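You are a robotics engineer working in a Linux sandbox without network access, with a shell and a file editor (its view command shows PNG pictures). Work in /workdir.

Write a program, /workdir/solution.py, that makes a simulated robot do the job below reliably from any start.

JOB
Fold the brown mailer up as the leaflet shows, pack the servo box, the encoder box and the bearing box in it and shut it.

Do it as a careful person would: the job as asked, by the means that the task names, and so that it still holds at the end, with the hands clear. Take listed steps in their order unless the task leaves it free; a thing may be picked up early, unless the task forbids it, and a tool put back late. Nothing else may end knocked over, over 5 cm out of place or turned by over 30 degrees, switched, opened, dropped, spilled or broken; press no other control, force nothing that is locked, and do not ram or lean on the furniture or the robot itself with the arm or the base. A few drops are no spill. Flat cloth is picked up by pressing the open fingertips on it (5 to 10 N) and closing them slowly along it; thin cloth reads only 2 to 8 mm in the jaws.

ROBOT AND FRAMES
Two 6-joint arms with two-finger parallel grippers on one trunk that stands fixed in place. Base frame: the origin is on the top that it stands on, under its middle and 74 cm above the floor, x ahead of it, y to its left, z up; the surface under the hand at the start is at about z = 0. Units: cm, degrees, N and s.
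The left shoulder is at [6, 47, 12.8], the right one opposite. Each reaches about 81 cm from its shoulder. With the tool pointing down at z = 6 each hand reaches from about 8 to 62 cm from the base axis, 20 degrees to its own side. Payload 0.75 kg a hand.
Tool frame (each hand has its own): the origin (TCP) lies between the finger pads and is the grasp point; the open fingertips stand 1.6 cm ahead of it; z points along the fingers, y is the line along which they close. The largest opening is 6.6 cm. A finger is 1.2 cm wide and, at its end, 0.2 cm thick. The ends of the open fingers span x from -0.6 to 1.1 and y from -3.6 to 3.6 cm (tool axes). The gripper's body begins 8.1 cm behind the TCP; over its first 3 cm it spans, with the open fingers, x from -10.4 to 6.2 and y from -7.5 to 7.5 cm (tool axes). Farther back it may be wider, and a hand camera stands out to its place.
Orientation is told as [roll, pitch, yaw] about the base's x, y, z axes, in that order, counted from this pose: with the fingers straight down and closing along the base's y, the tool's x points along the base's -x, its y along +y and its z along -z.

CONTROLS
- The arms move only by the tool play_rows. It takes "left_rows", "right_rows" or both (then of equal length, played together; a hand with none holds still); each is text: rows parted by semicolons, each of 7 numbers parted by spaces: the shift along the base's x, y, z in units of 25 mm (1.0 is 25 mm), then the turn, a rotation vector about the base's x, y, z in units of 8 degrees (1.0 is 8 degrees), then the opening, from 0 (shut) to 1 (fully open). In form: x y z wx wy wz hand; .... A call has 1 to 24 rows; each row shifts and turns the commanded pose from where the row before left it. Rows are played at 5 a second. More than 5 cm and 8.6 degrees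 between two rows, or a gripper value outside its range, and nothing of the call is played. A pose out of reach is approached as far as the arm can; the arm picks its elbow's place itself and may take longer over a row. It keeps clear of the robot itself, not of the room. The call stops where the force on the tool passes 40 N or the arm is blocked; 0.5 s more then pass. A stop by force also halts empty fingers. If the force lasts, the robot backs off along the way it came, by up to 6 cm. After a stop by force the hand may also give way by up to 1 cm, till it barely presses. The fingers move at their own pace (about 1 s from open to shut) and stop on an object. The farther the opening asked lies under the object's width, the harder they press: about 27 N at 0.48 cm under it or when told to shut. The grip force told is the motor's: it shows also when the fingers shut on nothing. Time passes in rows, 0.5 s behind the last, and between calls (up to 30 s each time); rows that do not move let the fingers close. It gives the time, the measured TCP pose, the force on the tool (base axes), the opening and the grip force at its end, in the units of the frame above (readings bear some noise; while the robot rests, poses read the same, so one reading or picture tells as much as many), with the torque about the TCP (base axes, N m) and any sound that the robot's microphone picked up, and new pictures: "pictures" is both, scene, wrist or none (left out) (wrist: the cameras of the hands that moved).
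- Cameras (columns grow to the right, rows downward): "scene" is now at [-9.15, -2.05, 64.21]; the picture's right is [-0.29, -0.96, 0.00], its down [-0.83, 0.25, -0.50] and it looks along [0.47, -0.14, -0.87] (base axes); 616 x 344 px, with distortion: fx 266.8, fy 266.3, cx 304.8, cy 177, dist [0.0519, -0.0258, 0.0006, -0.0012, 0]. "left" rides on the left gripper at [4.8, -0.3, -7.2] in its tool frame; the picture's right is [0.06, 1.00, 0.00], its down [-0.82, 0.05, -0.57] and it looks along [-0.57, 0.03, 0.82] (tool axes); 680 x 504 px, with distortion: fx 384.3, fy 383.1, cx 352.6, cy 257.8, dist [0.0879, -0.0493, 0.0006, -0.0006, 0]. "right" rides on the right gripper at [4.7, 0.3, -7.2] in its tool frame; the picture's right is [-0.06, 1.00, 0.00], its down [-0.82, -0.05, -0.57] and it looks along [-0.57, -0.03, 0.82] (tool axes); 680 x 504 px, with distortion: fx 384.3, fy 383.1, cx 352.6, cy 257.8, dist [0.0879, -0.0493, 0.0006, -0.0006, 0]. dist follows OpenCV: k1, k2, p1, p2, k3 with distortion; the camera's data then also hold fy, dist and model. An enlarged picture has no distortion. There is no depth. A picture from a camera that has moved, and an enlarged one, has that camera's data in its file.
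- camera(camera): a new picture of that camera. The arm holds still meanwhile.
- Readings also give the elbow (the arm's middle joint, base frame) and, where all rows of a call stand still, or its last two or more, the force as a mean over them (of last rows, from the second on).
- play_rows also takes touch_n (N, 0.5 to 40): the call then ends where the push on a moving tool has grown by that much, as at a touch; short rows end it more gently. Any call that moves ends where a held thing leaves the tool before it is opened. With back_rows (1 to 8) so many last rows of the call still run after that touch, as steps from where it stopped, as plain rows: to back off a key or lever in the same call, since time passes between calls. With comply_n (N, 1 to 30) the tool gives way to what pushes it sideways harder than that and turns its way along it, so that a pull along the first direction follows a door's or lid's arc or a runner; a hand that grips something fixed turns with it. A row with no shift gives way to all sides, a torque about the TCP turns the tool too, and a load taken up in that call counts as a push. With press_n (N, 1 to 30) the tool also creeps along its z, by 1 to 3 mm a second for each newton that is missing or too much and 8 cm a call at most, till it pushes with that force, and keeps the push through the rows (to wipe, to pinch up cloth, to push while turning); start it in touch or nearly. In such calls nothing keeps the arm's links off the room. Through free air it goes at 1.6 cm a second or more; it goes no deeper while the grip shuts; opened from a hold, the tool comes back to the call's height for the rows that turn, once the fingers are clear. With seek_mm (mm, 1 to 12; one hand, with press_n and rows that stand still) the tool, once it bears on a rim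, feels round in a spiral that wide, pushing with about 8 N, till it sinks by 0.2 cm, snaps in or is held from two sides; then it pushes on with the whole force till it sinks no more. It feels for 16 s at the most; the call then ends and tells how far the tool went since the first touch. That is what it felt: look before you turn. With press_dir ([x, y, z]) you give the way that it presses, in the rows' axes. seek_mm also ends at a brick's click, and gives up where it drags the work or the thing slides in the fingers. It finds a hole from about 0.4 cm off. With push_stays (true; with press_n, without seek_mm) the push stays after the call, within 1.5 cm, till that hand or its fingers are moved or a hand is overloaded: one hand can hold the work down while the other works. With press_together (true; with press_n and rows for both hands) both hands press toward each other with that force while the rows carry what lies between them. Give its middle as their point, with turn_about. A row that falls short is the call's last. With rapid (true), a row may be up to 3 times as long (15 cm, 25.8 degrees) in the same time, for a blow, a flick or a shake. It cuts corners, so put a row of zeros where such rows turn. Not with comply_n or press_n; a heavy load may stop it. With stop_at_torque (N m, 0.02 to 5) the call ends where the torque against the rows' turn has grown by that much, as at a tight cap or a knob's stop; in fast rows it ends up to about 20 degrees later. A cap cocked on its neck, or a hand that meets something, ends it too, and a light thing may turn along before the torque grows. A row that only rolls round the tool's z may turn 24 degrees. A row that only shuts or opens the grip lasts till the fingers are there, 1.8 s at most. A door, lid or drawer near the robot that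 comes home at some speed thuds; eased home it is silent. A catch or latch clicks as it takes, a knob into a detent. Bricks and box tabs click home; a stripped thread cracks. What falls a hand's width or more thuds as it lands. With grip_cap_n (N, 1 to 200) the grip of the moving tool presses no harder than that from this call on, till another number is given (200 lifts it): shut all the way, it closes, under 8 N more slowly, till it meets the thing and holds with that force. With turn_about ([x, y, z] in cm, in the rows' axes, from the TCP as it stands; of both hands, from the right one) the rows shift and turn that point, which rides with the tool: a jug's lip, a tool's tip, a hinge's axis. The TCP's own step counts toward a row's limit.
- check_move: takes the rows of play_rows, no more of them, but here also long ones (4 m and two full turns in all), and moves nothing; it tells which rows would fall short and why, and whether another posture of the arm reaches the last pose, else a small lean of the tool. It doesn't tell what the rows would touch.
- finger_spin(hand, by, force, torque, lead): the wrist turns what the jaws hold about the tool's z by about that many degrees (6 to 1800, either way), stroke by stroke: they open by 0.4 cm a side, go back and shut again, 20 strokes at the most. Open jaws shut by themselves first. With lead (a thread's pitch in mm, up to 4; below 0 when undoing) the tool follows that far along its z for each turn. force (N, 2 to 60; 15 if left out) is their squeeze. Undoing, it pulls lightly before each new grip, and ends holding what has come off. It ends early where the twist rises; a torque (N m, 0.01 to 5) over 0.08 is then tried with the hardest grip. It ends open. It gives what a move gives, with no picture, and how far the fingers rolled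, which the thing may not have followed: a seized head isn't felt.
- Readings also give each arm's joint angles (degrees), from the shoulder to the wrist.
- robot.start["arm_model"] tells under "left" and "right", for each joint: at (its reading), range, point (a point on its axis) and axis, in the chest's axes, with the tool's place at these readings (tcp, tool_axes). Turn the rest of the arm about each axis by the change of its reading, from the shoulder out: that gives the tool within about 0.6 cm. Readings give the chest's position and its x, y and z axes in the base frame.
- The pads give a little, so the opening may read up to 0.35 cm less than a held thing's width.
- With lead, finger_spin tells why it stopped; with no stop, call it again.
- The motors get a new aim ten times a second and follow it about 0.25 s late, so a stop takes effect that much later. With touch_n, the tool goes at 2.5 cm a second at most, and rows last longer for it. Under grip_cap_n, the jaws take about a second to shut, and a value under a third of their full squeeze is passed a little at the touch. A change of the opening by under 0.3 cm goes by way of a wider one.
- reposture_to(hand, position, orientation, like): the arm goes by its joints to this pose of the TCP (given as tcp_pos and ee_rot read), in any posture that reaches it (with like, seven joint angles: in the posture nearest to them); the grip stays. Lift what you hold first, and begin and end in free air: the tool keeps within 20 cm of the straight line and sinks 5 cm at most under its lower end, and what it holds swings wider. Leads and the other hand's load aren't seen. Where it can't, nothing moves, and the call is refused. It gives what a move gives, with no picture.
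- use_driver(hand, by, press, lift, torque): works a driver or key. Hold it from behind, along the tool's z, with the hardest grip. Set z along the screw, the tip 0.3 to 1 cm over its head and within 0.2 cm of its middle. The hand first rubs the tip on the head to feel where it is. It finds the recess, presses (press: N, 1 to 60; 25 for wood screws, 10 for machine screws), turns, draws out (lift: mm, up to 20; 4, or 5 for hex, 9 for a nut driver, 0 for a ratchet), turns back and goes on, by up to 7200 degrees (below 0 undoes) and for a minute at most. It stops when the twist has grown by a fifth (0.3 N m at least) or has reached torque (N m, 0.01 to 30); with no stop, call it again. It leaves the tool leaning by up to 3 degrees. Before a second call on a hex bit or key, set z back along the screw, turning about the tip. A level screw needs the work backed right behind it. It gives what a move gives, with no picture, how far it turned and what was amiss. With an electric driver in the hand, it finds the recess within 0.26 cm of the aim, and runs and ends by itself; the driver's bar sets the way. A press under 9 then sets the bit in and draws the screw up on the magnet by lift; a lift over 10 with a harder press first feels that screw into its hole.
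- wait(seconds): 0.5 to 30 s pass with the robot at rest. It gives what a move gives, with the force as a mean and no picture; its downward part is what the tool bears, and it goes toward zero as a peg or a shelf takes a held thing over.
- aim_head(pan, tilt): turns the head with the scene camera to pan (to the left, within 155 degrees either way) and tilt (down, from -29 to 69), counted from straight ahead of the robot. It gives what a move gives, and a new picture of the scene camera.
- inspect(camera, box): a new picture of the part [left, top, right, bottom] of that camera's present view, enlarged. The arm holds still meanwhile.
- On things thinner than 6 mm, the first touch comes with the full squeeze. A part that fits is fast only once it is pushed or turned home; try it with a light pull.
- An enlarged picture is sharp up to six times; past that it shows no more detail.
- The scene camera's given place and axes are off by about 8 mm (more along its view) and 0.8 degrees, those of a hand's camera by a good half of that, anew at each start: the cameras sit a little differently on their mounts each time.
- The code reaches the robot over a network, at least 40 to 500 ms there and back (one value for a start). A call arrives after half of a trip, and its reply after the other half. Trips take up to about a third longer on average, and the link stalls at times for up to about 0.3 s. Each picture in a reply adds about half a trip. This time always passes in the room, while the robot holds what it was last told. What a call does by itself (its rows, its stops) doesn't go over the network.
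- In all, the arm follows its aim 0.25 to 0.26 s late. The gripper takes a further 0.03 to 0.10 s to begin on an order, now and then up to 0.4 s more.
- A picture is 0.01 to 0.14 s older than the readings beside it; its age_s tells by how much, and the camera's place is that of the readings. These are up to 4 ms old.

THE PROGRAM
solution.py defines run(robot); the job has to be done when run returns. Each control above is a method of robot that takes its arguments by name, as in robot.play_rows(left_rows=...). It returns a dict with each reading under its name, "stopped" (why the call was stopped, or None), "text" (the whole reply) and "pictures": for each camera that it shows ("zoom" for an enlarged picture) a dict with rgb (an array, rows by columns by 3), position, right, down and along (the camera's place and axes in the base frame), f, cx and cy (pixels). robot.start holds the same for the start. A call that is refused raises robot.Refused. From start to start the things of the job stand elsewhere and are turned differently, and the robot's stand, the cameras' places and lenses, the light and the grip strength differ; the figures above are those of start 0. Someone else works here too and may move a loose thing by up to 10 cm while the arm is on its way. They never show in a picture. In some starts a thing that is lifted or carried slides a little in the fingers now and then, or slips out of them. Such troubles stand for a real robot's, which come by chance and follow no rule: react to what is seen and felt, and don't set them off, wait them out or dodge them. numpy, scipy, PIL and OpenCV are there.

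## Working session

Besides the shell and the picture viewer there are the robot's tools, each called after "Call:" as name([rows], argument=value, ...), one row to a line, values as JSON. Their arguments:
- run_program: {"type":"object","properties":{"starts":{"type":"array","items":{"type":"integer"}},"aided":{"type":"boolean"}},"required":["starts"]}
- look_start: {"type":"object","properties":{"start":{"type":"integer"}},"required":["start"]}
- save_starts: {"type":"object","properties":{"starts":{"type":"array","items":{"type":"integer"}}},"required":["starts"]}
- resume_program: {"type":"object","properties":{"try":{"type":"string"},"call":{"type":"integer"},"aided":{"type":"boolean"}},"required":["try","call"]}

Start 0 reads:
time_s: 0.0
left_tcp_pos: [33.98, 9.97, 20.54]
left_ee_rot: [0.7, 0.5, -0.1]
left_force: [0.2, -0.6, 0.1]
left_torque: [0.04, 0.04, -0.02]
left_opening: 6.58
left_grip_force: 0.0
left_joint angles: [52.9, 22.0, 0.0, 63.9, 0.0, 94.9, 52.8]
left_elbow: [16.03, 33.46, 38.34]
right_tcp_pos: [29.44, -19.73, 31.29]
right_ee_rot: [-0.5, 0.4, 0.0]
right_force: [-0.1, 0.3, 0.6]
right_torque: [0.0, -0.01, 0.02]
right_opening: 6.57
right_grip_force: 0.1
right_joint angles: [49.3, 3.0, 0.0, 69.9, 0.0, 107.7, 49.2]
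right_elbow: [11.08, -41.26, 42.51]
chest position: [-0.0, 0.0, 12.81]
chest axes: [[1.0, -0.0002, 0.0], [0.0002, 1.0, 0.0], [0.0, 0.0, 1.0]]
head pan, tilt: [-16.7, 60.3]
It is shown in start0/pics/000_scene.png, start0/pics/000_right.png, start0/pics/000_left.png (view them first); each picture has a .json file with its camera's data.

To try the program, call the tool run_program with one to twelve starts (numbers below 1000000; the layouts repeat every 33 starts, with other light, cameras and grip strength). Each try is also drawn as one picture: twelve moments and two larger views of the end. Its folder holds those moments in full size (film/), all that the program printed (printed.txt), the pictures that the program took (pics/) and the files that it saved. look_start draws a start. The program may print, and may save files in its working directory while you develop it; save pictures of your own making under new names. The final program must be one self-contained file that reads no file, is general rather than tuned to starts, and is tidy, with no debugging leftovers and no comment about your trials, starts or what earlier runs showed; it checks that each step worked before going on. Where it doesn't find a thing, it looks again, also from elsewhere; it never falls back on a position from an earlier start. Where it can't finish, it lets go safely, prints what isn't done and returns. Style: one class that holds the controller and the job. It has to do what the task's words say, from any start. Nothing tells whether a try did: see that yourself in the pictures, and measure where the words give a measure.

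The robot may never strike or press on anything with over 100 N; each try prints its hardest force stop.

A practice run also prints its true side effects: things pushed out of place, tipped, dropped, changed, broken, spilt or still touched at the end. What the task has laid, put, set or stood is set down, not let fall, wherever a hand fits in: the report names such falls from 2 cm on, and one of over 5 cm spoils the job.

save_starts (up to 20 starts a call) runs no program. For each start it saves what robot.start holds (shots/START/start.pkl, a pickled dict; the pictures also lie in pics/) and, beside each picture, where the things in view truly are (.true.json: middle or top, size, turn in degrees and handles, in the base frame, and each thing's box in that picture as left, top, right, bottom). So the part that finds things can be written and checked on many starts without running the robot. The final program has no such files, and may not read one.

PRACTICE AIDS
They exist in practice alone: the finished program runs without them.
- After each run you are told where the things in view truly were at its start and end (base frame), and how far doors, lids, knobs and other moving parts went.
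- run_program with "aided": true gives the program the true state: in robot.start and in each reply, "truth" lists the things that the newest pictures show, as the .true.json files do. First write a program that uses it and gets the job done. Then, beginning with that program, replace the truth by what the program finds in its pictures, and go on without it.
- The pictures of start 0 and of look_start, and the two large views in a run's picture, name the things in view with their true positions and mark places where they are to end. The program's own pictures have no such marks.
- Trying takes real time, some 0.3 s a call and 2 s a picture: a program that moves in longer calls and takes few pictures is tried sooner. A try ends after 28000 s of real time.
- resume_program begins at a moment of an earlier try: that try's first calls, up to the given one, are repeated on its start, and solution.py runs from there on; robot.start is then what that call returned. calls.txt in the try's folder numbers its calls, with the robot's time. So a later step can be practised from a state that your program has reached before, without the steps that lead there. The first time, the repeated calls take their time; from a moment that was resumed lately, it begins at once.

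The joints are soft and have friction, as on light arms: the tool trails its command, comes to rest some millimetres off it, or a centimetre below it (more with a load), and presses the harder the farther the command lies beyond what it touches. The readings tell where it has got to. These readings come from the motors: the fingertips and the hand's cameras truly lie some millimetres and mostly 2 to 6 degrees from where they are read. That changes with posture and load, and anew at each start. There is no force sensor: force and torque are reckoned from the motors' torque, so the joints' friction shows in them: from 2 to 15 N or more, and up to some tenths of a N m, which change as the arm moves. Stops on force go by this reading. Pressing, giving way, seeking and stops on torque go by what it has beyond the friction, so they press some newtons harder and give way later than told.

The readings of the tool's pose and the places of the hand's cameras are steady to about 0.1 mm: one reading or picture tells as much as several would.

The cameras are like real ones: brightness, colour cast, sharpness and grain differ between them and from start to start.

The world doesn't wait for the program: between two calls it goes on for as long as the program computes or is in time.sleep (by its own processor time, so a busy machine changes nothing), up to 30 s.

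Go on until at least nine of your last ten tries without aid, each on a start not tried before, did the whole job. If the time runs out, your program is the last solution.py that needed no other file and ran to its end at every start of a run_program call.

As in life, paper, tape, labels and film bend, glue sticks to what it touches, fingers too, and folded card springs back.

```bash
cd /workdir; ls -laR . | head -50; cat start0/pics/*.json; nproc; free -g; python3 -c "import sys; print(sys.version)"; pip list 2>/dev/null | head -50
```

```text
.:
total 16
drwxr-xr-x  4 agent agent 4096 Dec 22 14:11 .
drwxr-xr-x 22 root  root  4096 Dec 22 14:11 ..
drwxr-xr-x  2 agent agent 4096 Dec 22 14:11 pics
drwxr-xr-x  3 agent agent 4096 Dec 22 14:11 start0

./pics:
total 8
drwxr-xr-x 2 agent agent 4096 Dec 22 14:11 .
drwxr-xr-x 4 agent agent 4096 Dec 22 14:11 ..

./start0:
total 12
drwxr-xr-x 3 agent agent 4096 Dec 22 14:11 .
drwxr-xr-x 4 agent agent 4096 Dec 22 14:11 ..
drwxr-xr-x 2 agent agent 4096 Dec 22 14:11 pics

./start0/pics:
total 972
drwxr-xr-x 2 agent agent   4096 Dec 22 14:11 .
drwxr-xr-x 3 agent agent   4096 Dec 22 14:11 ..
-rw-r--r-- 1 agent agent    271 Jan  1  1970 000_left.json
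-rw-r--r-- 1 agent agent 342034 Jan  1  1970 000_left.png
-rw-r--r-- 1 agent agent    277 Jan  1  1970 000_right.json
-rw-r--r-- 1 agent agent 340202 Jan  1  1970 000_right.png
-rw-r--r-- 1 agent agent    274 Jan  1  1970 000_scene.json
-rw-r--r-- 1 agent agent 282942 Jan  1  1970 000_scene.png
{"position": [29.23, 9.51, 27.77], "right": [-0.0579, 0.9983, 0.0121], "down": [0.8211, 0.0408, 0.5693], "along": [0.5678, 0.043, -0.822], "f": 384.3, "cx": 352.6, "cy": 257.8, "fy": 383.1, "dist": [0.0879, -0.0493, 0.0006, -0.0006, 0], "model": "radial", "age_s": 0.046}{"position": [24.59, -19.43, 38.45], "right": [0.0587, 0.9982, -0.0084], "down": [0.8203, -0.0435, 0.5703], "along": [0.5689, -0.0405, -0.8214], "f": 384.3, "cx": 352.6, "cy": 257.8, "fy": 383.1, "dist": [0.0879, -0.0493, 0.0006, -0.0006, 0], "model": "radial", "age_s": 0.021}{"position": [-9.15, -2.05, 64.21], "right": [-0.2872, -0.9579, 0.0], "down": [-0.8322, 0.2495, -0.4952], "along": [0.4744, -0.1422, -0.8688], "f": 266.8, "cx": 304.8, "cy": 177.0, "fy": 266.3, "dist": [0.0519, -0.0258, 0.0006, -0.0012, 0], "model": "radial", "age_s": 0.03}2
               total        used        free      shared  buff/cache   available
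Mem:               3           0           3           0           0           3
Swap:              0           0           0
3.13.15 (main, Aug  5 2026, 12:25:43) [GCC 15.3.0]
```

View /workdir/start0/pics/000_scene.png

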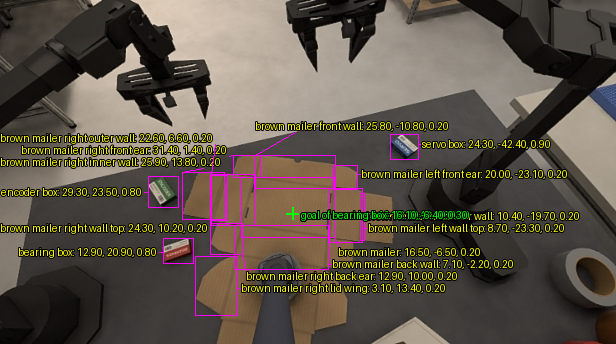

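View /workdir/start0/pics/000_right.png

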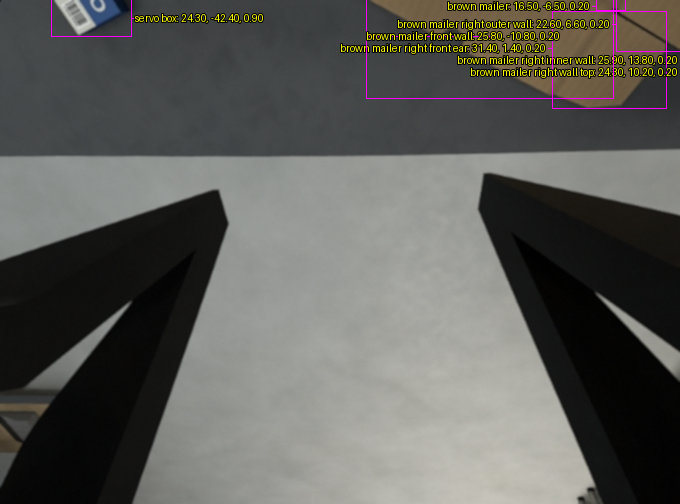

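View /workdir/start0/pics/000_left.png

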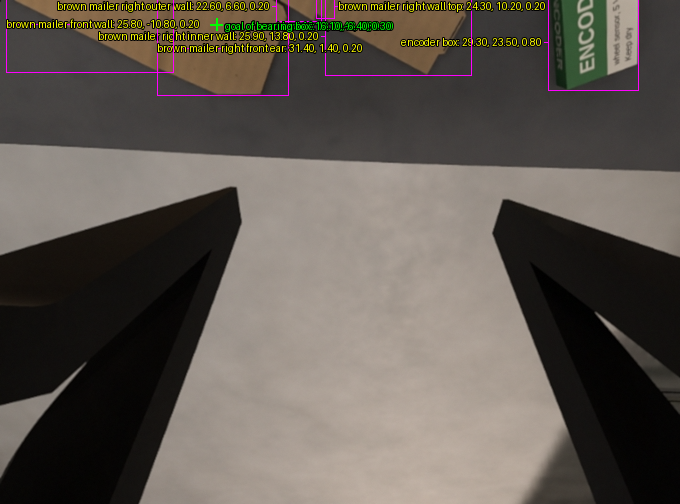

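Call:
save_starts(starts=[0,1,2,3,4,5,6,7,8,9,10,11,12,13,14,15,16,17,18,19])

```text
shots/0: start.pkl, pics/000_scene.true.json, pics/000_right.true.json, pics/000_left.true.json
shots/1: start.pkl, pics/000_scene.true.json, pics/000_right.true.json, pics/000_left.true.json
shots/2: start.pkl, pics/000_scene.true.json, pics/000_right.true.json, pics/000_left.true.json
shots/3: start.pkl, pics/000_scene.true.json, pics/000_right.true.json, pics/000_left.true.json
shots/4: start.pkl, pics/000_scene.true.json, pics/000_right.true.json, pics/000_left.true.json
shots/5: start.pkl, pics/000_scene.true.json, pics/000_right.true.json, pics/000_left.true.json
shots/6: start.pkl, pics/000_scene.true.json, pics/000_right.true.json, pics/000_left.true.json
shots/7: start.pkl, pics/000_scene.true.json, pics/000_right.true.json, pics/000_left.true.json
shots/8: start.pkl, pics/000_scene.true.json, pics/000_right.true.json, pics/000_left.true.json
shots/9: start.pkl, pics/000_scene.true.json, pics/000_right.true.json, pics/000_left.true.json
shots/10: start.pkl, pics/000_scene.true.json, pics/000_right.true.json, pics/000_left.true.json
shots/11: start.pkl, pics/000_scene.true.json, pics/000_right.true.json, pics/000_left.true.json
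shots/12: start.pkl, pics/000_scene.true.json, pics/000_right.true.json, pics/000_left.true.json
shots/13: start.pkl, pics/000_scene.true.json, pics/000_right.true.json, pics/000_left.true.json
shots/14: start.pkl, pics/000_scene.true.json, pics/000_right.true.json, pics/000_left.true.json
shots/15: start.pkl, pics/000_scene.true.json, pics/000_right.true.json, pics/000_left.true.json
shots/16: start.pkl, pics/000_scene.true.json, pics/000_right.true.json, pics/000_left.true.json
shots/17: start.pkl, pics/000_scene.true.json, pics/000_right.true.json, pics/000_left.true.json
shots/18: start.pkl, pics/000_scene.true.json, pics/000_right.true.json, pics/000_left.true.json
shots/19: start.pkl, pics/000_scene.true.json, pics/000_right.true.json, pics/000_left.true.json
```

```bash
cd /workdir; ls shots/0 shots/0/pics; python3 -c "
import json
d=json.load(open('shots/0/pics/000_scene.true.json'))
print(type(d))
if isinstance(d,dict):
    for k,v in d.items(): print(k, json.dumps(v))
else:
    for v in d: print(json.dumps(v))
"; python3 -c "
import pickle
d=pickle.load(open('shots/0/start.pkl','rb'))
for k,v in d.items():
    if k=='pictures': print(k,{c:list(p.keys()) for c,p in v.items()})
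    else: print(k,v)
"; python3 -c "
import importlib.metadata as m
print([d.name+'=='+d.version for d in m.distributions()])"
```

```text
shots/0:
pics
start.pkl

shots/0/pics:
000_left.json
000_left.png
000_left.true.json
000_right.json
000_right.png
000_right.true.json
000_scene.json
000_scene.png
000_scene.true.json
<class 'dict'>
time_s 0.0
things [{"name": "brown mailer", "centre": [16.5, -6.5, 0.2], "size": [21.6, 13.3, 0.3], "yaw": 65.0, "tilt": 0, "foot_top_z": [0.0, 0.3], "box": [241, 177, 334, 237]}, {"name": "servo box", "centre": [24.3, -42.4, 0.9], "size": [6.2, 4.4, 1.7], "yaw": 20.0, "tilt": 0, "foot_top_z": [0.0, 1.7], "box": [390, 134, 418, 159]}, {"name": "brown mailer inside", "top": [16.1, -6.4, 0.3], "size": [17.2, 10.6], "yaw": 65.0}, {"name": "encoder box", "centre": [29.3, 23.5, 0.8], "size": [7.0, 4.0, 1.6], "yaw": -157.0, "tilt": 0, "foot_top_z": [0.0, 1.6], "box": [148, 176, 178, 207]}, {"name": "bearing box", "centre": [12.9, 20.9, 0.8], "size": [5.6, 3.4, 1.6], "yaw": 94.0, "tilt": 0, "foot_top_z": [0.0, 1.6], "box": [163, 238, 193, 263]}, {"name": "brown mailer right inner wall", "centre": [25.9, 13.8, 0.2], "handles": [[27.1, 16.4, 0.2]], "moves": "turns", "axis": [0.91, -0.42, 0.0], "pivot": [24.4, 10.5, 0.2], "now": 0.0, "shut_open": [90.0, 0.0], "box": [182, 172, 224, 219]}, {"name": "brown mailer right front ear", "centre": [31.4, 1.4, 0.2], "handles": [[32.0, 3.8, 0.2]], "moves": "turns", "axis": [0.91, -0.42, 0.0], "pivot": [30.3, -1.4, 0.2], "now": -0.0, "shut_open": [90.0, 0.0], "box": [233, 155, 260, 177]}, {"name": "brown mailer right wall top", "centre": [24.3, 10.2, 0.2], "moves": "turns", "axis": [0.91, -0.42, 0.0], "pivot": [24.1, 9.9, 0.2], "now": 0.0, "shut_open": [90.0, 0.0], "box": [210, 175, 227, 220]}, {"name": "brown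 mailer right outer wall", "centre": [22.6, 6.6, 0.2], "moves": "turns", "axis": [0.91, -0.42, 0.0], "pivot": [21.0, 3.3, 0.2], "now": -0.0, "shut_open": [90.0, 0.0], "box": [211, 174, 254, 225]}, {"name": "brown mailer right back ear", "centre": [12.9, 10.0, 0.2], "handles": [[14.3, 12.1, 0.2]], "moves": "turns", "axis": [0.91, -0.42, 0.0], "pivot": [11.5, 7.4, 0.2], "now": 0.0, "shut_open": [90.0, 0.0], "box": [210, 223, 242, 254]}, {"name": "brown mailer front wall", "centre": [25.8, -10.8, 0.2], "moves": "turns", "axis": [-0.42, -0.91, 0.0], "pivot": [22.5, -9.3, 0.2], "now": 0.0, "shut_open": [90.0, 0.0], "box": [255, 155, 335, 188]}, {"name": "brown mailer left front ear", "centre": [20.0, -23.1, 0.2], "handles": [[18.6, -25.1, 0.2]], "moves": "turns", "axis": [-0.91, 0.42, 0.0], "pivot": [21.5, -20.4, 0.2], "now": -0.0, "shut_open": [90.0, 0.0], "box": [333, 165, 357, 189]}, {"name": "brown mailer back wall", "centre": [7.1, -2.2, 0.2], "moves": "turns", "axis": [0.42, 0.91, 0.0], "pivot": [10.4, -3.7, 0.2], "now": -0.0, "shut_open": [90.0, 0.0], "box": [234, 225, 328, 269]}, {"name": "brown mailer left outer wall", "centre": [10.4, -19.7, 0.2], "moves": "turns", "axis": [-0.91, 0.42, 0.0], "pivot": [11.9, -16.3, 0.2], "now": 0.0, "shut_open": [90.0, 0.0], "box": [329, 188, 362, 242]}, {"name": "brown mailer right lid wing", "centre": [3.1, 13.4, 0.2], "handles": [[3.1, 16.6, 0.2]], "moves": "turns", "axis": [0.91, -0.42, 0.0], "pivot": [2.2, 10.8, 0.2], "now": 0.0, "shut_open": [90.0, 0.0], "box": [195, 256, 237, 315]}, {"name": "brown mailer left wall top", "centre": [8.7, -23.3, 0.2], "moves": "turns", "axis": [-0.91, 0.42, 0.0], "pivot": [8.8, -23.0, 0.2], "now": 0.0, "shut_open": [90.0, 0.0], "box": [360, 193, 364, 240]}]
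stopped None
text time_s: 0.0
left_tcp_pos: [33.98, 9.97, 20.54]
left_ee_rot: [0.7, 0.5, -0.1]
left_force: [0.2, -0.6, 0.1]
left_torque: [0.04, 0.04, -0.02]
left_opening: 6.58
left_grip_force: 0.0
left_joint angles: [52.9, 22.0, 0.0, 63.9, 0.0, 94.9, 52.8]
left_elbow: [16.03, 33.46, 38.34]
right_tcp_pos: [29.44, -19.73, 31.29]
right_ee_rot: [-0.5, 0.4, 0.0]
right_force: [-0.1, 0.3, 0.6]
right_torque: [0.0, -0.01, 0.02]
right_opening: 6.57
right_grip_force: 0.1
right_joint angles: [49.3, 3.0, 0.0, 69.9, 0.0, 107.7, 49.2]
right_elbow: [11.08, -41.26, 42.51]
chest position: [-0.0, 0.0, 12.81]
chest axes: [[1.0, -0.0002, 0.0], [0.0002, 1.0, 0.0], [0.0, 0.0, 1.0]]
head pan, tilt: [-16.7, 60.3]
time_s 0.0
left_tcp_pos [33.98, 9.97, 20.54]
left_ee_rot [0.7, 0.5, -0.1]
left_force [0.2, -0.6, 0.1]
left_torque [0.04, 0.04, -0.02]
left_opening 6.58
left_grip_force 0.0
left_joint angles [52.9, 22.0, 0.0, 63.9, 0.0, 94.9, 52.8]
left_elbow [16.03, 33.46, 38.34]
right_tcp_pos [29.44, -19.73, 31.29]
right_ee_rot [-0.5, 0.4, 0.0]
right_force [-0.1, 0.3, 0.6]
right_torque [0.0, -0.01, 0.02]
right_opening 6.57
right_grip_force 0.1
right_joint angles [49.3, 3.0, 0.0, 69.9, 0.0, 107.7, 49.2]
right_elbow [11.08, -41.26, 42.51]
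chest position [-0.0, 0.0, 12.81]
chest axes [[1.0, -0.0002, 0.0], [0.0002, 1.0, 0.0], [0.0, 0.0, 1.0]]
head pan, tilt [-16.7, 60.3]
pictures {'scene': ['position', 'right', 'down', 'along', 'f', 'cx', 'cy', 'fy', 'dist', 'model', 'age_s', 'rgb'], 'right': ['position', 'right', 'down', 'along', 'f', 'cx', 'cy', 'fy', 'dist', 'model', 'age_s', 'rgb'], 'left': ['position', 'right', 'down', 'along', 'f', 'cx', 'cy', 'fy', 'dist', 'model', 'age_s', 'rgb']}
arm_model {'left': {'at': [52.92, 22.01, 0.0, 63.92, 0.03, 94.93, 52.77], 'range': [[-175.0, 175.0], [-104.0, 70.0], [0.0, 0.0], [2.0, 178.0], [-175.0, 175.0], [-105.0, 126.0], [-175.0, 175.0]], 'point': [[6.0, 47.0, -4.8], [6.0, 47.0, 0.0], [6.0, 47.0, 0.0], [16.11, 33.63, 25.59], [28.14, 17.71, 27.01], [34.15, 9.76, 27.72], [34.05, 9.88, 17.25]], 'axis': [[0.0, 0.0, -1.0], [0.7978, 0.603, 0.0], [0.0, 0.0, 0.0], [0.7978, 0.603, 0.0], [-0.6014, 0.7958, -0.0711], [0.7978, 0.6029, -0.0005], [0.0094, -0.0117, 0.9999]], 'slides': [False, False, False, False, False, False, False], 'tcp': [33.97, 9.99, 7.75], 'tool_axes': [[-1.0, 0.0018, 0.0087], [0.0019, 0.9999, 0.0116], [-0.0086, 0.0116, -0.9999]]}, 'right': {'at': [49.29, 3.0, 0.0, 69.92, 0.03, 107.73, 49.21], 'range': [[-175.0, 175.0], [-104.0, 70.0], [0.0, 0.0], [2.0, 178.0], [-175.0, 175.0], [-105.0, 126.0], [-175.0, 175.0]], 'point': [[6.0, -47.0, -4.8], [6.0, -47.0, 0.0], [6.0, -47.0, 0.0], [10.9, -41.3, 29.65], [23.37, -26.81, 35.52], [29.61, -19.56, 38.46], [29.53, -19.65, 27.99]], 'axis': [[0.0, 0.0, 1.0], [-0.758, 0.6522, 0.0], [0.0, 0.0, 0.0], [-0.758, 0.6522, 0.0], [0.6235, 0.7246, 0.2936], [-0.7581, 0.6521, 0.0005], [-0.0078, -0.0084, -0.9999]], 'slides': [False, False, False, False, False, False, False], 'tcp': [29.46, -19.73, 18.49], 'tool_axes': [[-1.0, -0.0007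, 0.0071], [-0.0008, 1.0, -0.0084], [-0.0071, -0.0084, -0.9999]]}}
['opencv-python-headless==4.12.0.88', 'PyOpenGL==3.1.10', 'scipy==1.16.1', 'pillow==12.3.0', 'fsspec==2024.12.0', 'numpy==2.3.5', 'absl-py==2.2.2', 'glfw==2.10.0', 'mujoco==3.10.0', 'etils==1.12.0', 'typing_extensions==4.15.0', 'importlib_resources==6.4.4', 'zipp==3.21.0']
```

```bash
cd /workdir; mkdir -p tools view; python3 -c "
import cv2, numpy as np, pickle
ims=[pickle.load(open(f'shots/{i}/start.pkl','rb'))['pictures']['scene']['rgb'] for i in range(20)]
g=np.vstack([np.hstack(ims[r*3:r*3+3]) for r in range(4)])
cv2.imwrite('view/a.png',g[:,:,::-1])
"
python3 -c "
import json,pickle
for i in range(20):
    d=json.load(open(f'shots/{i}/pics/000_scene.true.json'))
    s=pickle.load(open(f'shots/{i}/start.pkl','rb'))
    print(i,s['head pan, tilt'],s['pictures']['scene']['position'],s['chest position'], s['arm_model']['left']['point'][0])
    for t in d['things']:
        if 'size' in t and 'centre' in t: print('    ',t['name'],t['centre'],t['size'],t['yaw'])
"
```

```text
0 [-16.7, 60.3] [-9.15 -2.05 64.21] [-0.0, 0.0, 12.81] [6.0, 47.0, -4.8]
     brown mailer [16.5, -6.5, 0.2] [21.6, 13.3, 0.3] 65.0
     servo box [24.3, -42.4, 0.9] [6.2, 4.4, 1.7] 20.0
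     encoder box [29.3, 23.5, 0.8] [7.0, 4.0, 1.6] -157.0
     bearing box [12.9, 20.9, 0.8] [5.6, 3.4, 1.6] 94.0
1 [-12.5, 68.6] [-10.15  -1.29  63.26] [-0.0, 0.01, 12.82] [6.0, 47.0, -4.8]
     brown mailer [19.6, -4.1, 0.2] [21.6, 13.3, 0.3] 90.0
     servo box [28.1, -50.8, 0.9] [6.2, 4.4, 1.7] 49.0
     encoder box [31.8, 18.3, 0.8] [7.0, 4.0, 1.6] 112.0
     bearing box [1.8, 20.1, 0.8] [5.6, 3.4, 1.6] 39.0
2 [-12.9, 66.5] [-9.85 -1.41 63.48] [-0.01, 0.01, 12.79] [6.0, 47.0, -4.8]
     brown mailer [22.1, -9.5, 0.2] [21.6, 13.3, 0.3] 90.0
     servo box [24.8, -49.2, 0.9] [6.2, 4.4, 1.7] -103.0
     encoder box [10.1, 16.5, 0.8] [7.0, 4.0, 1.6] -176.0
     bearing box [30.8, 25.7, 0.8] [5.6, 3.4, 1.6] 0.0
3 [-3.7, 62.7] [-9.18 -0.44 63.92] [0.0, -0.01, 12.81] [6.0, 47.0, -4.8]
     brown mailer [26.9, -11.2, 0.2] [21.6, 13.3, 0.3] 112.0
     servo box [20.1, -45.0, 0.9] [6.2, 4.4, 1.7] -133.0
     encoder box [22.8, 25.1, 0.8] [7.0, 4.0, 1.6] -129.0
     bearing box [10.3, 32.3, 0.8] [5.6, 3.4, 1.6] -127.0
4 [-14.9, 68.8] [-10.23  -1.53  63.25] [-0.01, -0.01, 12.8] [6.0, 47.0, -4.8]
     brown mailer [22.0, -3.1, 0.2] [21.6, 13.3, 0.3] 85.0
     servo box [19.5, -35.8, 0.9] [6.2, 4.4, 1.7] -45.0
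     encoder box [18.9, 27.8, 0.8] [7.0, 4.0, 1.6] 60.0
     bearing box [26.8, 29.1, 0.8] [5.6, 3.4, 1.6] -69.0
5 [-4.9, 61.8] [-9.08 -0.6  64.02] [0.01, 0.01, 12.79] [6.0, 47.0, -4.8]
     brown mailer [27.7, -6.7, 0.2] [21.6, 13.3, 0.3] 103.0
     servo box [21.3, -42.9, 0.9] [6.2, 4.4, 1.7] 14.0
     encoder box [32.6, 23.6, 0.8] [7.0, 4.0, 1.6] -113.0
     bearing box [18.4, 30.7, 0.8] [5.6, 3.4, 1.6] 174.0
6 [-16.9, 66.7] [-9.99 -1.83 63.46] [-0.02, -0.01, 12.81] [6.0, 47.0, -4.8]
     brown mailer [21.2, -9.5, 0.2] [21.6, 13.3, 0.3] 98.0
     servo box [27.6, -53.1, 0.9] [6.2, 4.4, 1.7] -153.0
     encoder box [6.2, 29.9, 0.8] [7.0, 4.0, 1.6] -47.0
     bearing box [28.4, 28.7, 0.8] [5.6, 3.4, 1.6] 19.0
7 [-9.3, 62.8] [-9.27 -1.1  63.91] [0.0, -0.01, 12.79] [6.0, 47.0, -4.8]
     brown mailer [14.7, 15.3, 0.2] [21.6, 13.3, 0.3] 107.0
     servo box [24.1, -34.7, 0.9] [6.2, 4.4, 1.7] 23.0
     encoder box [26.7, 40.9, 0.8] [7.0, 4.0, 1.6] -166.0
     bearing box [31.2, 25.5, 0.8] [5.6, 3.4, 1.6] 90.0
8 [-11.5, 68.3] [-10.09  -1.2   63.28] [-0.01, 0.01, 12.78] [6.0, 47.0, -4.8]
     brown mailer [17.5, -5.9, 0.2] [21.6, 13.3, 0.3] 123.0
     servo box [30.2, -42.6, 0.9] [6.2, 4.4, 1.7] -100.0
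     encoder box [31.8, 28.2, 0.8] [7.0, 4.0, 1.6] -5.0
     bearing box [14.2, 22.1, 0.8] [5.6, 3.4, 1.6] 93.0
9 [-12.5, 66.0] [-9.79 -1.38 63.53] [-0.01, 0.01, 12.77] [6.0, 47.0, -4.8]
     brown mailer [20.0, -5.8, 0.2] [21.6, 13.3, 0.3] 78.0
     servo box [23.4, -52.2, 0.9] [6.2, 4.4, 1.7] 113.0
     encoder box [9.1, 20.8, 0.8] [7.0, 4.0, 1.6] 119.0
     bearing box [20.6, 28.7, 0.8] [5.6, 3.4, 1.6] 130.0
10 [-11.4, 59.0] [-8.84 -1.44 64.37] [-0.0, 0.01, 12.81] [6.0, 47.0, -4.8]
     brown mailer [16.7, -12.8, 0.2] [21.6, 13.3, 0.3] 75.0
     servo box [20.8, -47.6, 0.9] [6.2, 4.4, 1.7] 126.0
     encoder box [24.7, 35.5, 0.8] [7.0, 4.0, 1.6] 27.0
     bearing box [17.0, 21.7, 0.8] [5.6, 3.4, 1.6] -72.0
11 [0.1, 68.8] [-1.002e+01  2.000e-02  6.324e+01] [-0.02, 0.01, 12.8] [6.0, 47.0, -4.8]
     brown mailer [17.3, 0.4, 0.2] [21.6, 13.3, 0.3] 59.0
     servo box [21.1, -35.5, 0.9] [6.2, 4.4, 1.7] 94.0
     encoder box [19.8, 27.8, 0.8] [7.0, 4.0, 1.6] -87.0
     bearing box [11.0, 34.3, 0.8] [5.6, 3.4, 1.6] -148.0
12 [-0.9, 55.7] [-8.27 -0.12 64.81] [-0.01, 0.0, 12.79] [6.0, 47.0, -4.8]
     brown mailer [20.4, -1.0, 0.2] [21.6, 13.3, 0.3] 108.0
     servo box [33.0, -41.7, 0.9] [6.2, 4.4, 1.7] -100.0
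     encoder box [15.7, 33.7, 0.8] [7.0, 4.0, 1.6] 175.0
     bearing box [27.2, 25.8, 0.8] [5.6, 3.4, 1.6] -157.0
13 [-17.5, 65.0] [-9.78 -1.95 63.65] [-0.02, -0.01, 12.81] [6.0, 47.0, -4.8]
     brown mailer [16.5, -9.0, 0.2] [21.6, 13.3, 0.3] 94.0
     servo box [21.6, -51.0, 0.9] [6.2, 4.4, 1.7] 49.0
     encoder box [24.3, 34.1, 0.8] [7.0, 4.0, 1.6] 85.0
     bearing box [16.9, 25.1, 0.8] [5.6, 3.4, 1.6] 107.0
14 [3.9, 54.5] [-8.15  0.54 64.97] [-0.0, 0.01, 12.79] [6.0, 47.0, -4.8]
     brown mailer [19.3, -6.4, 0.2] [21.6, 13.3, 0.3] 83.0
     servo box [24.8, -43.6, 0.9] [6.2, 4.4, 1.7] -92.0
     encoder box [24.1, 33.7, 0.8] [7.0, 4.0, 1.6] -10.0
     bearing box [34.9, 18.8, 0.8] [5.6, 3.4, 1.6] -24.0
15 [1.5, 62.5] [-9.15  0.18 63.94] [-0.01, -0.01, 12.79] [6.0, 47.0, -4.8]
     brown mailer [22.5, -2.3, 0.2] [21.6, 13.3, 0.3] 123.0
     servo box [5.5, -31.3, 0.9] [6.2, 4.4, 1.7] -37.0
     encoder box [23.6, 26.5, 0.8] [7.0, 4.0, 1.6] 69.0
     bearing box [1.9, 24.3, 0.8] [5.6, 3.4, 1.6] -77.0
16 [-19.5, 65.7] [-9.96 -2.15 63.57] [0.01, 0.0, 12.79] [6.0, 47.0, -4.8]
     brown mailer [20.8, -14.1, 0.2] [21.6, 13.3, 0.3] 105.0
     servo box [22.9, -50.8, 0.9] [6.2, 4.4, 1.7] 110.0
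     encoder box [33.4, 31.6, 0.8] [7.0, 4.0, 1.6] -3.0
     bearing box [8.8, 31.3, 0.8] [5.6, 3.4, 1.6] 82.0
17 [-7.8, 62.8] [-9.25 -0.91 63.9 ] [0.01, 0.01, 12.78] [6.0, 47.0, -4.8]
     brown mailer [23.9, -3.4, 0.2] [21.6, 13.3, 0.3] 91.0
     servo box [27.7, -38.9, 0.9] [6.2, 4.4, 1.7] 1.0
     encoder box [18.7, 30.0, 0.8] [7.0, 4.0, 1.6] 54.0
     bearing box [6.1, 19.1, 0.8] [5.6, 3.4, 1.6] -124.0
18 [4.7, 57.3] [-8.49  0.62 64.59] [0.02, 0.01, 12.8] [6.0, 47.0, -4.8]
     brown mailer [21.1, -5.9, 0.2] [21.6, 13.3, 0.3] 108.0
     servo box [21.4, -45.8, 0.9] [6.2, 4.4, 1.7] -12.0
     encoder box [22.3, 29.8, 0.8] [7.0, 4.0, 1.6] 150.0
     bearing box [3.5, 23.1, 0.8] [5.6, 3.4, 1.6] -82.0
19 [-4.2, 55.4] [-8.26 -0.56 64.84] [-0.01, -0.01, 12.81] [6.0, 47.0, -4.8]
     brown mailer [28.1, -13.4, 0.2] [21.6, 13.3, 0.3] 82.0
     servo box [20.9, -46.4, 0.9] [6.2, 4.4, 1.7] -125.0
     encoder box [31.9, 26.4, 0.8] [7.0, 4.0, 1.6] 67.0
     bearing box [10.1, 20.5, 0.8] [5.6, 3.4, 1.6] 117.0
```

View /workdir/view/a.png

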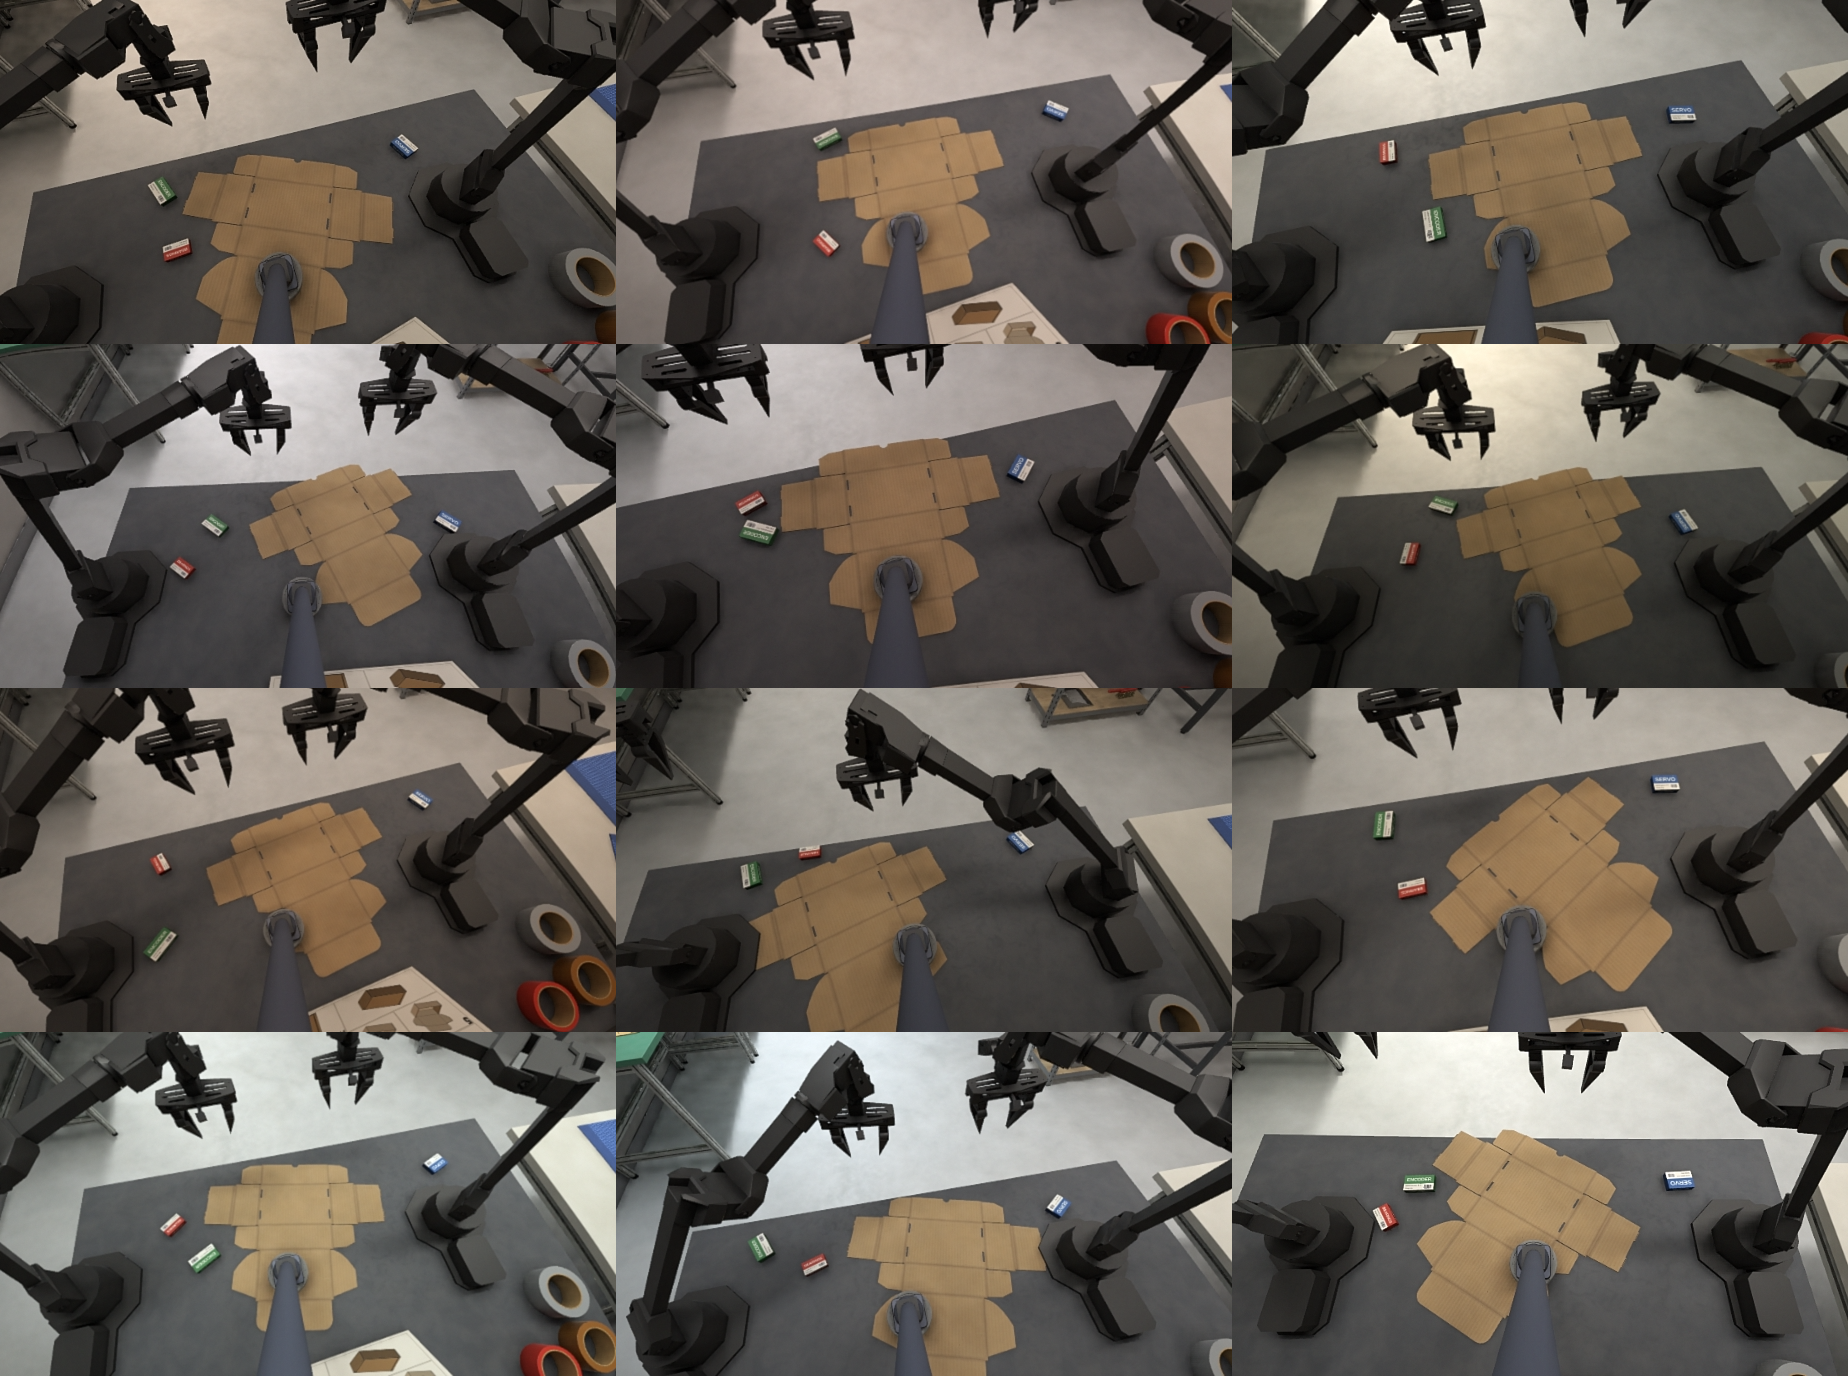

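```bash
cd /workdir; cat > solution.py <<'EOF'
import numpy as np, cv2
def run(robot):
    r = robot.aim_head(pan=-120, tilt=69)
    print(r['text'])
    r = robot.aim_head(pan=-150, tilt=69)
    r = robot.aim_head(pan=150, tilt=69)
    r = robot.aim_head(pan=-60, tilt=69)
    r = robot.aim_head(pan=0, tilt=69)
    print(r['truth'])
EOF
```

```text
(no output)
```

Call:
run_program(starts=[1], aided=true)

```text
start 1: the program ran to its end; ended at 14 s after 5 calls; force stops 0; side effects: none; picture: runs/002_start1/film.png
truly, at the start (base frame, cm): brown mailer middle [19.6, -4.1, 0.2], turned 90.0 degrees; servo box middle [28.1, -50.8, 0.9], turned 49.0 degrees; brown mailer inside top [19.2, -4.2, 0.3], turned 90.0 degrees; encoder box middle [31.8, 18.3, 0.8], turned 112.0 degrees; bearing box middle [1.8, 20.1, 0.8], turned 39.0 degrees; brown mailer right front ear middle [29.6, 9.4, 0.2], turned to -0.0 degrees (shut 90.0, open 0.0); brown mailer right outer wall middle [19.4, 10.4, 0.2], turned to -0.0 degrees (shut 90.0, open 0.0); brown mailer front wall middle [29.8, -4.1, 0.2], turned to 0.0 degrees (shut 90.0, open 0.0); brown mailer right wall top middle [19.4, 14.3, 0.2], turned to 0.0 degrees (shut 90.0, open 0.0); brown mailer left front ear middle [29.8, -17.6, 0.2], turned to -0.0 degrees (shut 90.0, open 0.0); brown mailer right inner wall middle [19.4, 18.3, 0.2], turned to 0.0 degrees (shut 90.0, open 0.0); brown mailer left inner wall middle [19.7, -26.6, 0.2], turned to 0.0 degrees (shut 90.0, open 0.0); brown mailer left wall top middle [19.7, -22.6, 0.2], turned to 0.0 degrees (shut 90.0, open 0.0); brown mailer left outer wall middle [19.7, -18.6, 0.2], turned to 0.0 degrees (shut 90.0, open 0.0); brown mailer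 right back ear middle [9.3, 9.3, 0.2], turned to 0.0 degrees (shut 90.0, open 0.0); brown mailer back wall middle [9.2, -4.2, 0.2], turned to -0.0 degrees (shut 90.0, open 0.0)
truly, at the end (base frame, cm): brown mailer middle [19.6, -4.1, 0.2], turned 90.0 degrees; servo box middle [28.1, -50.8, 0.9], turned 49.0 degrees; brown mailer inside top [19.2, -4.2, 0.3], turned 90.0 degrees; encoder box middle [31.8, 18.3, 0.8], turned 112.0 degrees; bearing box middle [1.8, 20.1, 0.8], turned 39.0 degrees; brown mailer right front ear middle [29.6, 9.4, 0.2], turned to -0.0 degrees (shut 90.0, open 0.0); brown mailer right outer wall middle [19.4, 10.4, 0.2], turned to -0.0 degrees (shut 90.0, open 0.0); brown mailer front wall middle [29.8, -4.1, 0.2], turned to 0.0 degrees (shut 90.0, open 0.0); brown mailer right wall top middle [19.4, 14.3, 0.2], turned to 0.0 degrees (shut 90.0, open 0.0); brown mailer left front ear middle [29.8, -17.6, 0.2], turned to -0.0 degrees (shut 90.0, open 0.0); brown mailer right inner wall middle [19.4, 18.3, 0.2], turned to 0.0 degrees (shut 90.0, open 0.0); brown mailer left inner wall middle [19.7, -26.6, 0.2], turned to 0.0 degrees (shut 90.0, open 0.0); brown mailer left wall top middle [19.7, -22.6, 0.2], turned to 0.0 degrees (shut 90.0, open 0.0); brown mailer left outer wall middle [19.7, -18.6, 0.2], turned to 0.0 degrees (shut 90.0, open 0.0); brown mailer right back ear middle [9.3, 9.3, 0.2], turned to 0.0 degrees (shut 90.0, open 0.0); brown mailer back wall middle [9.2, -4.2, 0.2], turned to -0.0 degrees (shut 90.0, open 0.0)
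truly, parts that move: brown mailer right front ear turns from 90 (shut) to 0 (open) degrees: -0 at the start, -0 to -0 on the way, -0 at the end; brown mailer right outer wall turns from 90 (shut) to 0 (open) degrees: -0 at the start, -0 to -0 on the way, -0 at the end; brown mailer front wall turns from 90 (shut) to 0 (open) degrees: 0 at the start, 0 to 0 on the way, 0 at the end; brown mailer right wall top turns from 90 (shut) to 0 (open) degrees: 0 at the start, 0 to 0 on the way, 0 at the end; brown mailer left front ear turns from 90 (shut) to 0 (open) degrees: -0 at the start, -0 to -0 on the way, -0 at the end; brown mailer right inner wall turns from 90 (shut) to 0 (open) degrees: 0 at the start, 0 to 0 on the way, 0 at the end; brown mailer left inner wall turns from 90 (shut) to 0 (open) degrees: 0 at the start, 0 to 0 on the way, 0 at the end; brown mailer left wall top turns from 90 (shut) to 0 (open) degrees: 0 at the start, 0 to 0 on the way, 0 at the end
me': 'brown mailer inside', 'top': [19.2, -4.2, 0.3], 'size': [17.2, 10.6], 'yaw': 90.0}, {'name': 'encoder box', 'centre': [31.8, 18.3, 0.8], 'size': [7.0, 4.0, 1.6], 'yaw': 112.0, 'tilt': 0, 'foot_top_z': [0.0, 1.6]}, {'name': 'bearing box', 'centre': [1.8, 20.1, 0.8], 'size': [5.6, 3.4, 1.6], 'yaw': 39.0, 'tilt': 0, 'foot_top_z': [0.0, 1.6]}, {'name': 'brown mailer right front ear', 'centre': [29.6, 9.4, 0.2], 'handles': [[29.2, 11.9, 0.2]], 'moves': 'turns', 'axis': [1.0, 0.01, 0.0], 'pivot': [29.8, 6.4, 0.2], 'now': -0.0, 'shut_open': [90.0, 0.0]}, {'name': 'brown mailer right outer wall', 'centre': [19.4, 10.4, 0.2], 'moves': 'turns', 'axis': [1.0, 0.01, 0.0], 'pivot': [19.5, 6.7, 0.2], 'now': -0.0, 'shut_open': [90.0, 0.0]}, {'name': 'brown mailer front wall', 'centre': [29.8, -4.1, 0.2], 'moves':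 'turns', 'axis': [0.01, -1.0, 0.0], 'pivot': [26.2, -4.1, 0.2], 'now': 0.0, 'shut_open': [90.0, 0.0]}, {'name': 'brown mailer right wall top', 'centre': [19.4, 14.3, 0.2], 'moves': 'turns', 'axis': [1.0, 0.01, 0.0], 'pivot': [19.4, 14.0, 0.2], 'now': 0.0, 'shut_open': [90.0, 0.0]}, {'name': 'brown mailer left front ear', 'centre': [29.8, -17.6, 0.2], 'handles': [[29.5, -20.0, 0.2]], 'moves': 'turns', 'axis': [-1.0, -0.01, 0.0], 'pivot': [30.0, -14.6, 0.2], 'now': -0.0, 'shut_open': [90.0, 0.0]}, {'name': 'brown mailer right inner wall', 'centre': [19.4, 18.3, 0.2], 'handles': [[19.4, 21.1, 0.2]], 'moves': 'turns', 'axis': [1.0, 0.01, 0.0], 'pivot': [19.4, 14.7, 0.2], 'now': 0.0, 'shut_open': [90.0, 0.0]}, {'name': 'brown mailer left inner wall', 'centre': [19.7, -26.6, 0.2], 'handles': [[19.8, -29.4, 0.2]], 'moves': 'turns', 'axis': [-1.0, -0.01, 0.0], 'pivot': [19.7, -23.0, 0.2], 'now': 0.0, 'shut_open': [90.0, 0.0]}, {'name': 'brown mailer left wall top', 'centre': [19.7, -22.6, 0.2], 'moves': 'turns', 'axis': [-1.0, -0.01, 0.0], 'pivot': [19.7, -22.3, 0.2], 'now': 0.0, 'shut_open': [90.0, 0.0]}, {'name': 'brown mailer left outer wall', 'centre': [19.7, -18.6, 0.2], 'moves': 'turns', 'axis': [-1.0, -0.01, 0.0], 'pivot': [19.6, -15.0, 0.2], 'now': 0.0, 'shut_open': [90.0, 0.0]}, {'name': 'brown mailer right back ear', 'centre': [9.3, 9.3, 0.2], 'handles': [[9.7, 11.7, 0.2]], 'moves': 'turns', 'axis': [1.0, 0.01, 0.0], 'pivot': [9.1, 6.3, 0.2], 'now': 0.0, 'shut_open': [90.0, 0.0]}, {'name': 'brown mailer back wall', 'centre': [9.2, -4.2, 0.2], 'moves': 'turns', 'axis': [-0.01, 1.0, 0.0], 'pivot': [12.9, -4.2, 0.2], 'now': -0.0, 'shut_open': [90.0, 0.0]}]
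```

```bash
cd /workdir; ls -R runs/002_start1 | head -40; cat runs/002_start1/calls.txt
```

```text
runs/002_start1:
calls.txt
film
film.png
pics
printed.txt
solution.py

runs/002_start1/film:
00_0s.png
01_2s.png
02_2s.png
03_4s.png
04_4s.png
05_8s.png
06_8s.png
07_12s.png
08_12s.png
09_14s.png
10_14s.png
11_14s.png

runs/002_start1/pics:
000_left.json
000_left.png
000_right.json
000_right.png
000_scene.json
000_scene.png
001_scene.json
001_scene.png
002_scene.json
002_scene.png
003_scene.json
003_scene.png
004_scene.json
004_scene.png
005_scene.json
005_scene.png
1 2.3 s aim_head
2 3.8 s aim_head
3 8.4 s aim_head
4 12.0 s aim_head
5 13.8 s aim_head
```

View /workdir/runs/002_start1/film.png

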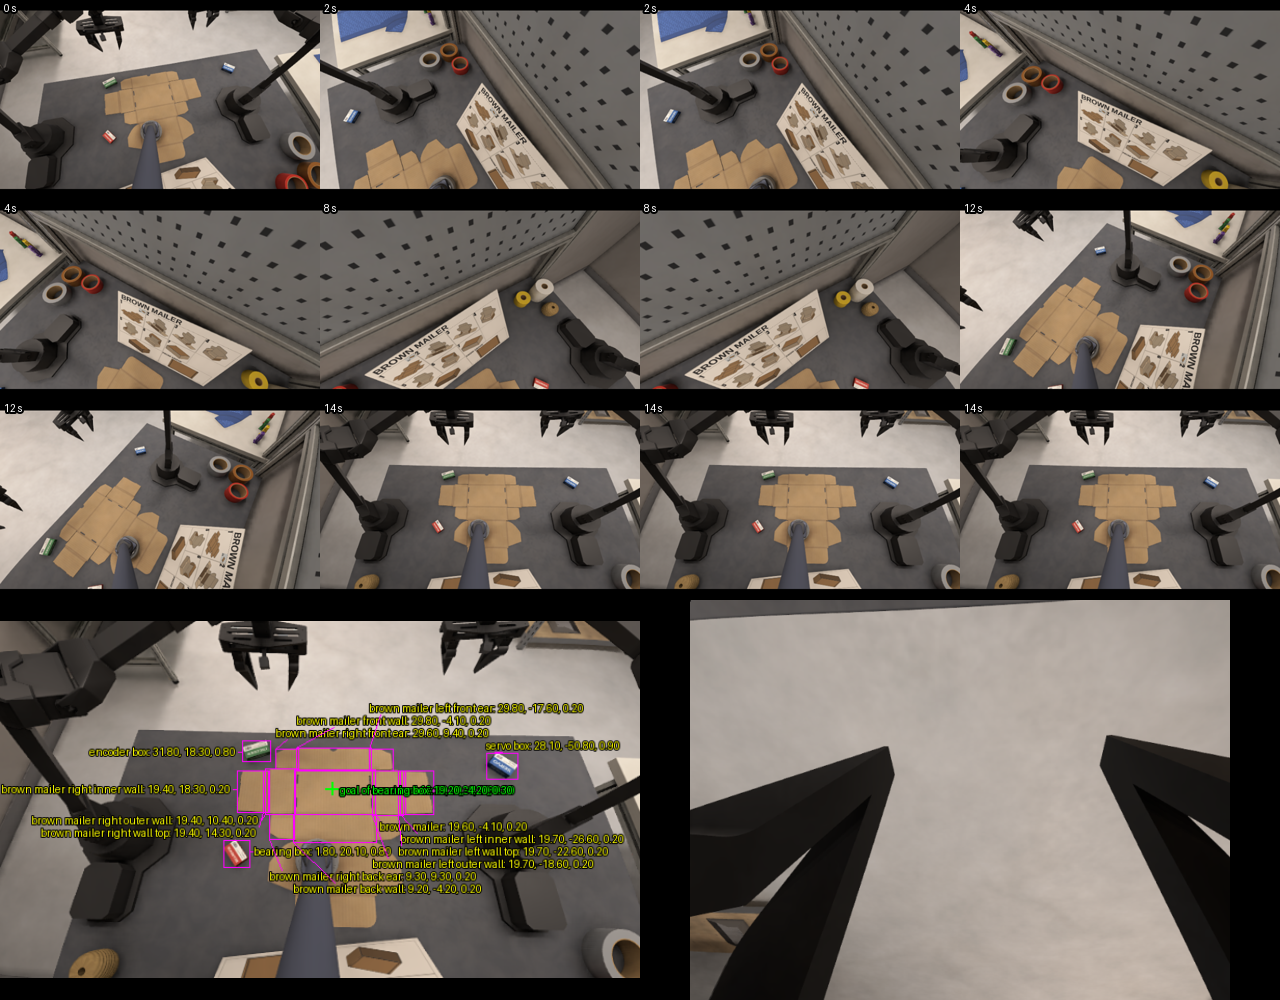

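```bash
cd /workdir; cat > solution.py <<'EOF'
import numpy as np, cv2
def run(robot):
    r = robot.aim_head(pan=-155, tilt=69)
    r = robot.inspect(camera='scene', box=[210,145,350,280])
    r = robot.inspect(camera='scene', box=[320,190,490,344])
    r = robot.inspect(camera='scene', box=[210,145,490,344])
    r = robot.aim_head(pan=0, tilt=69)
    r = robot.inspect(camera='scene', box=[220,110,340,200])
    r = robot.inspect(camera='scene', box=[260,190,400,330])
EOF
```

```text
(no output)
```

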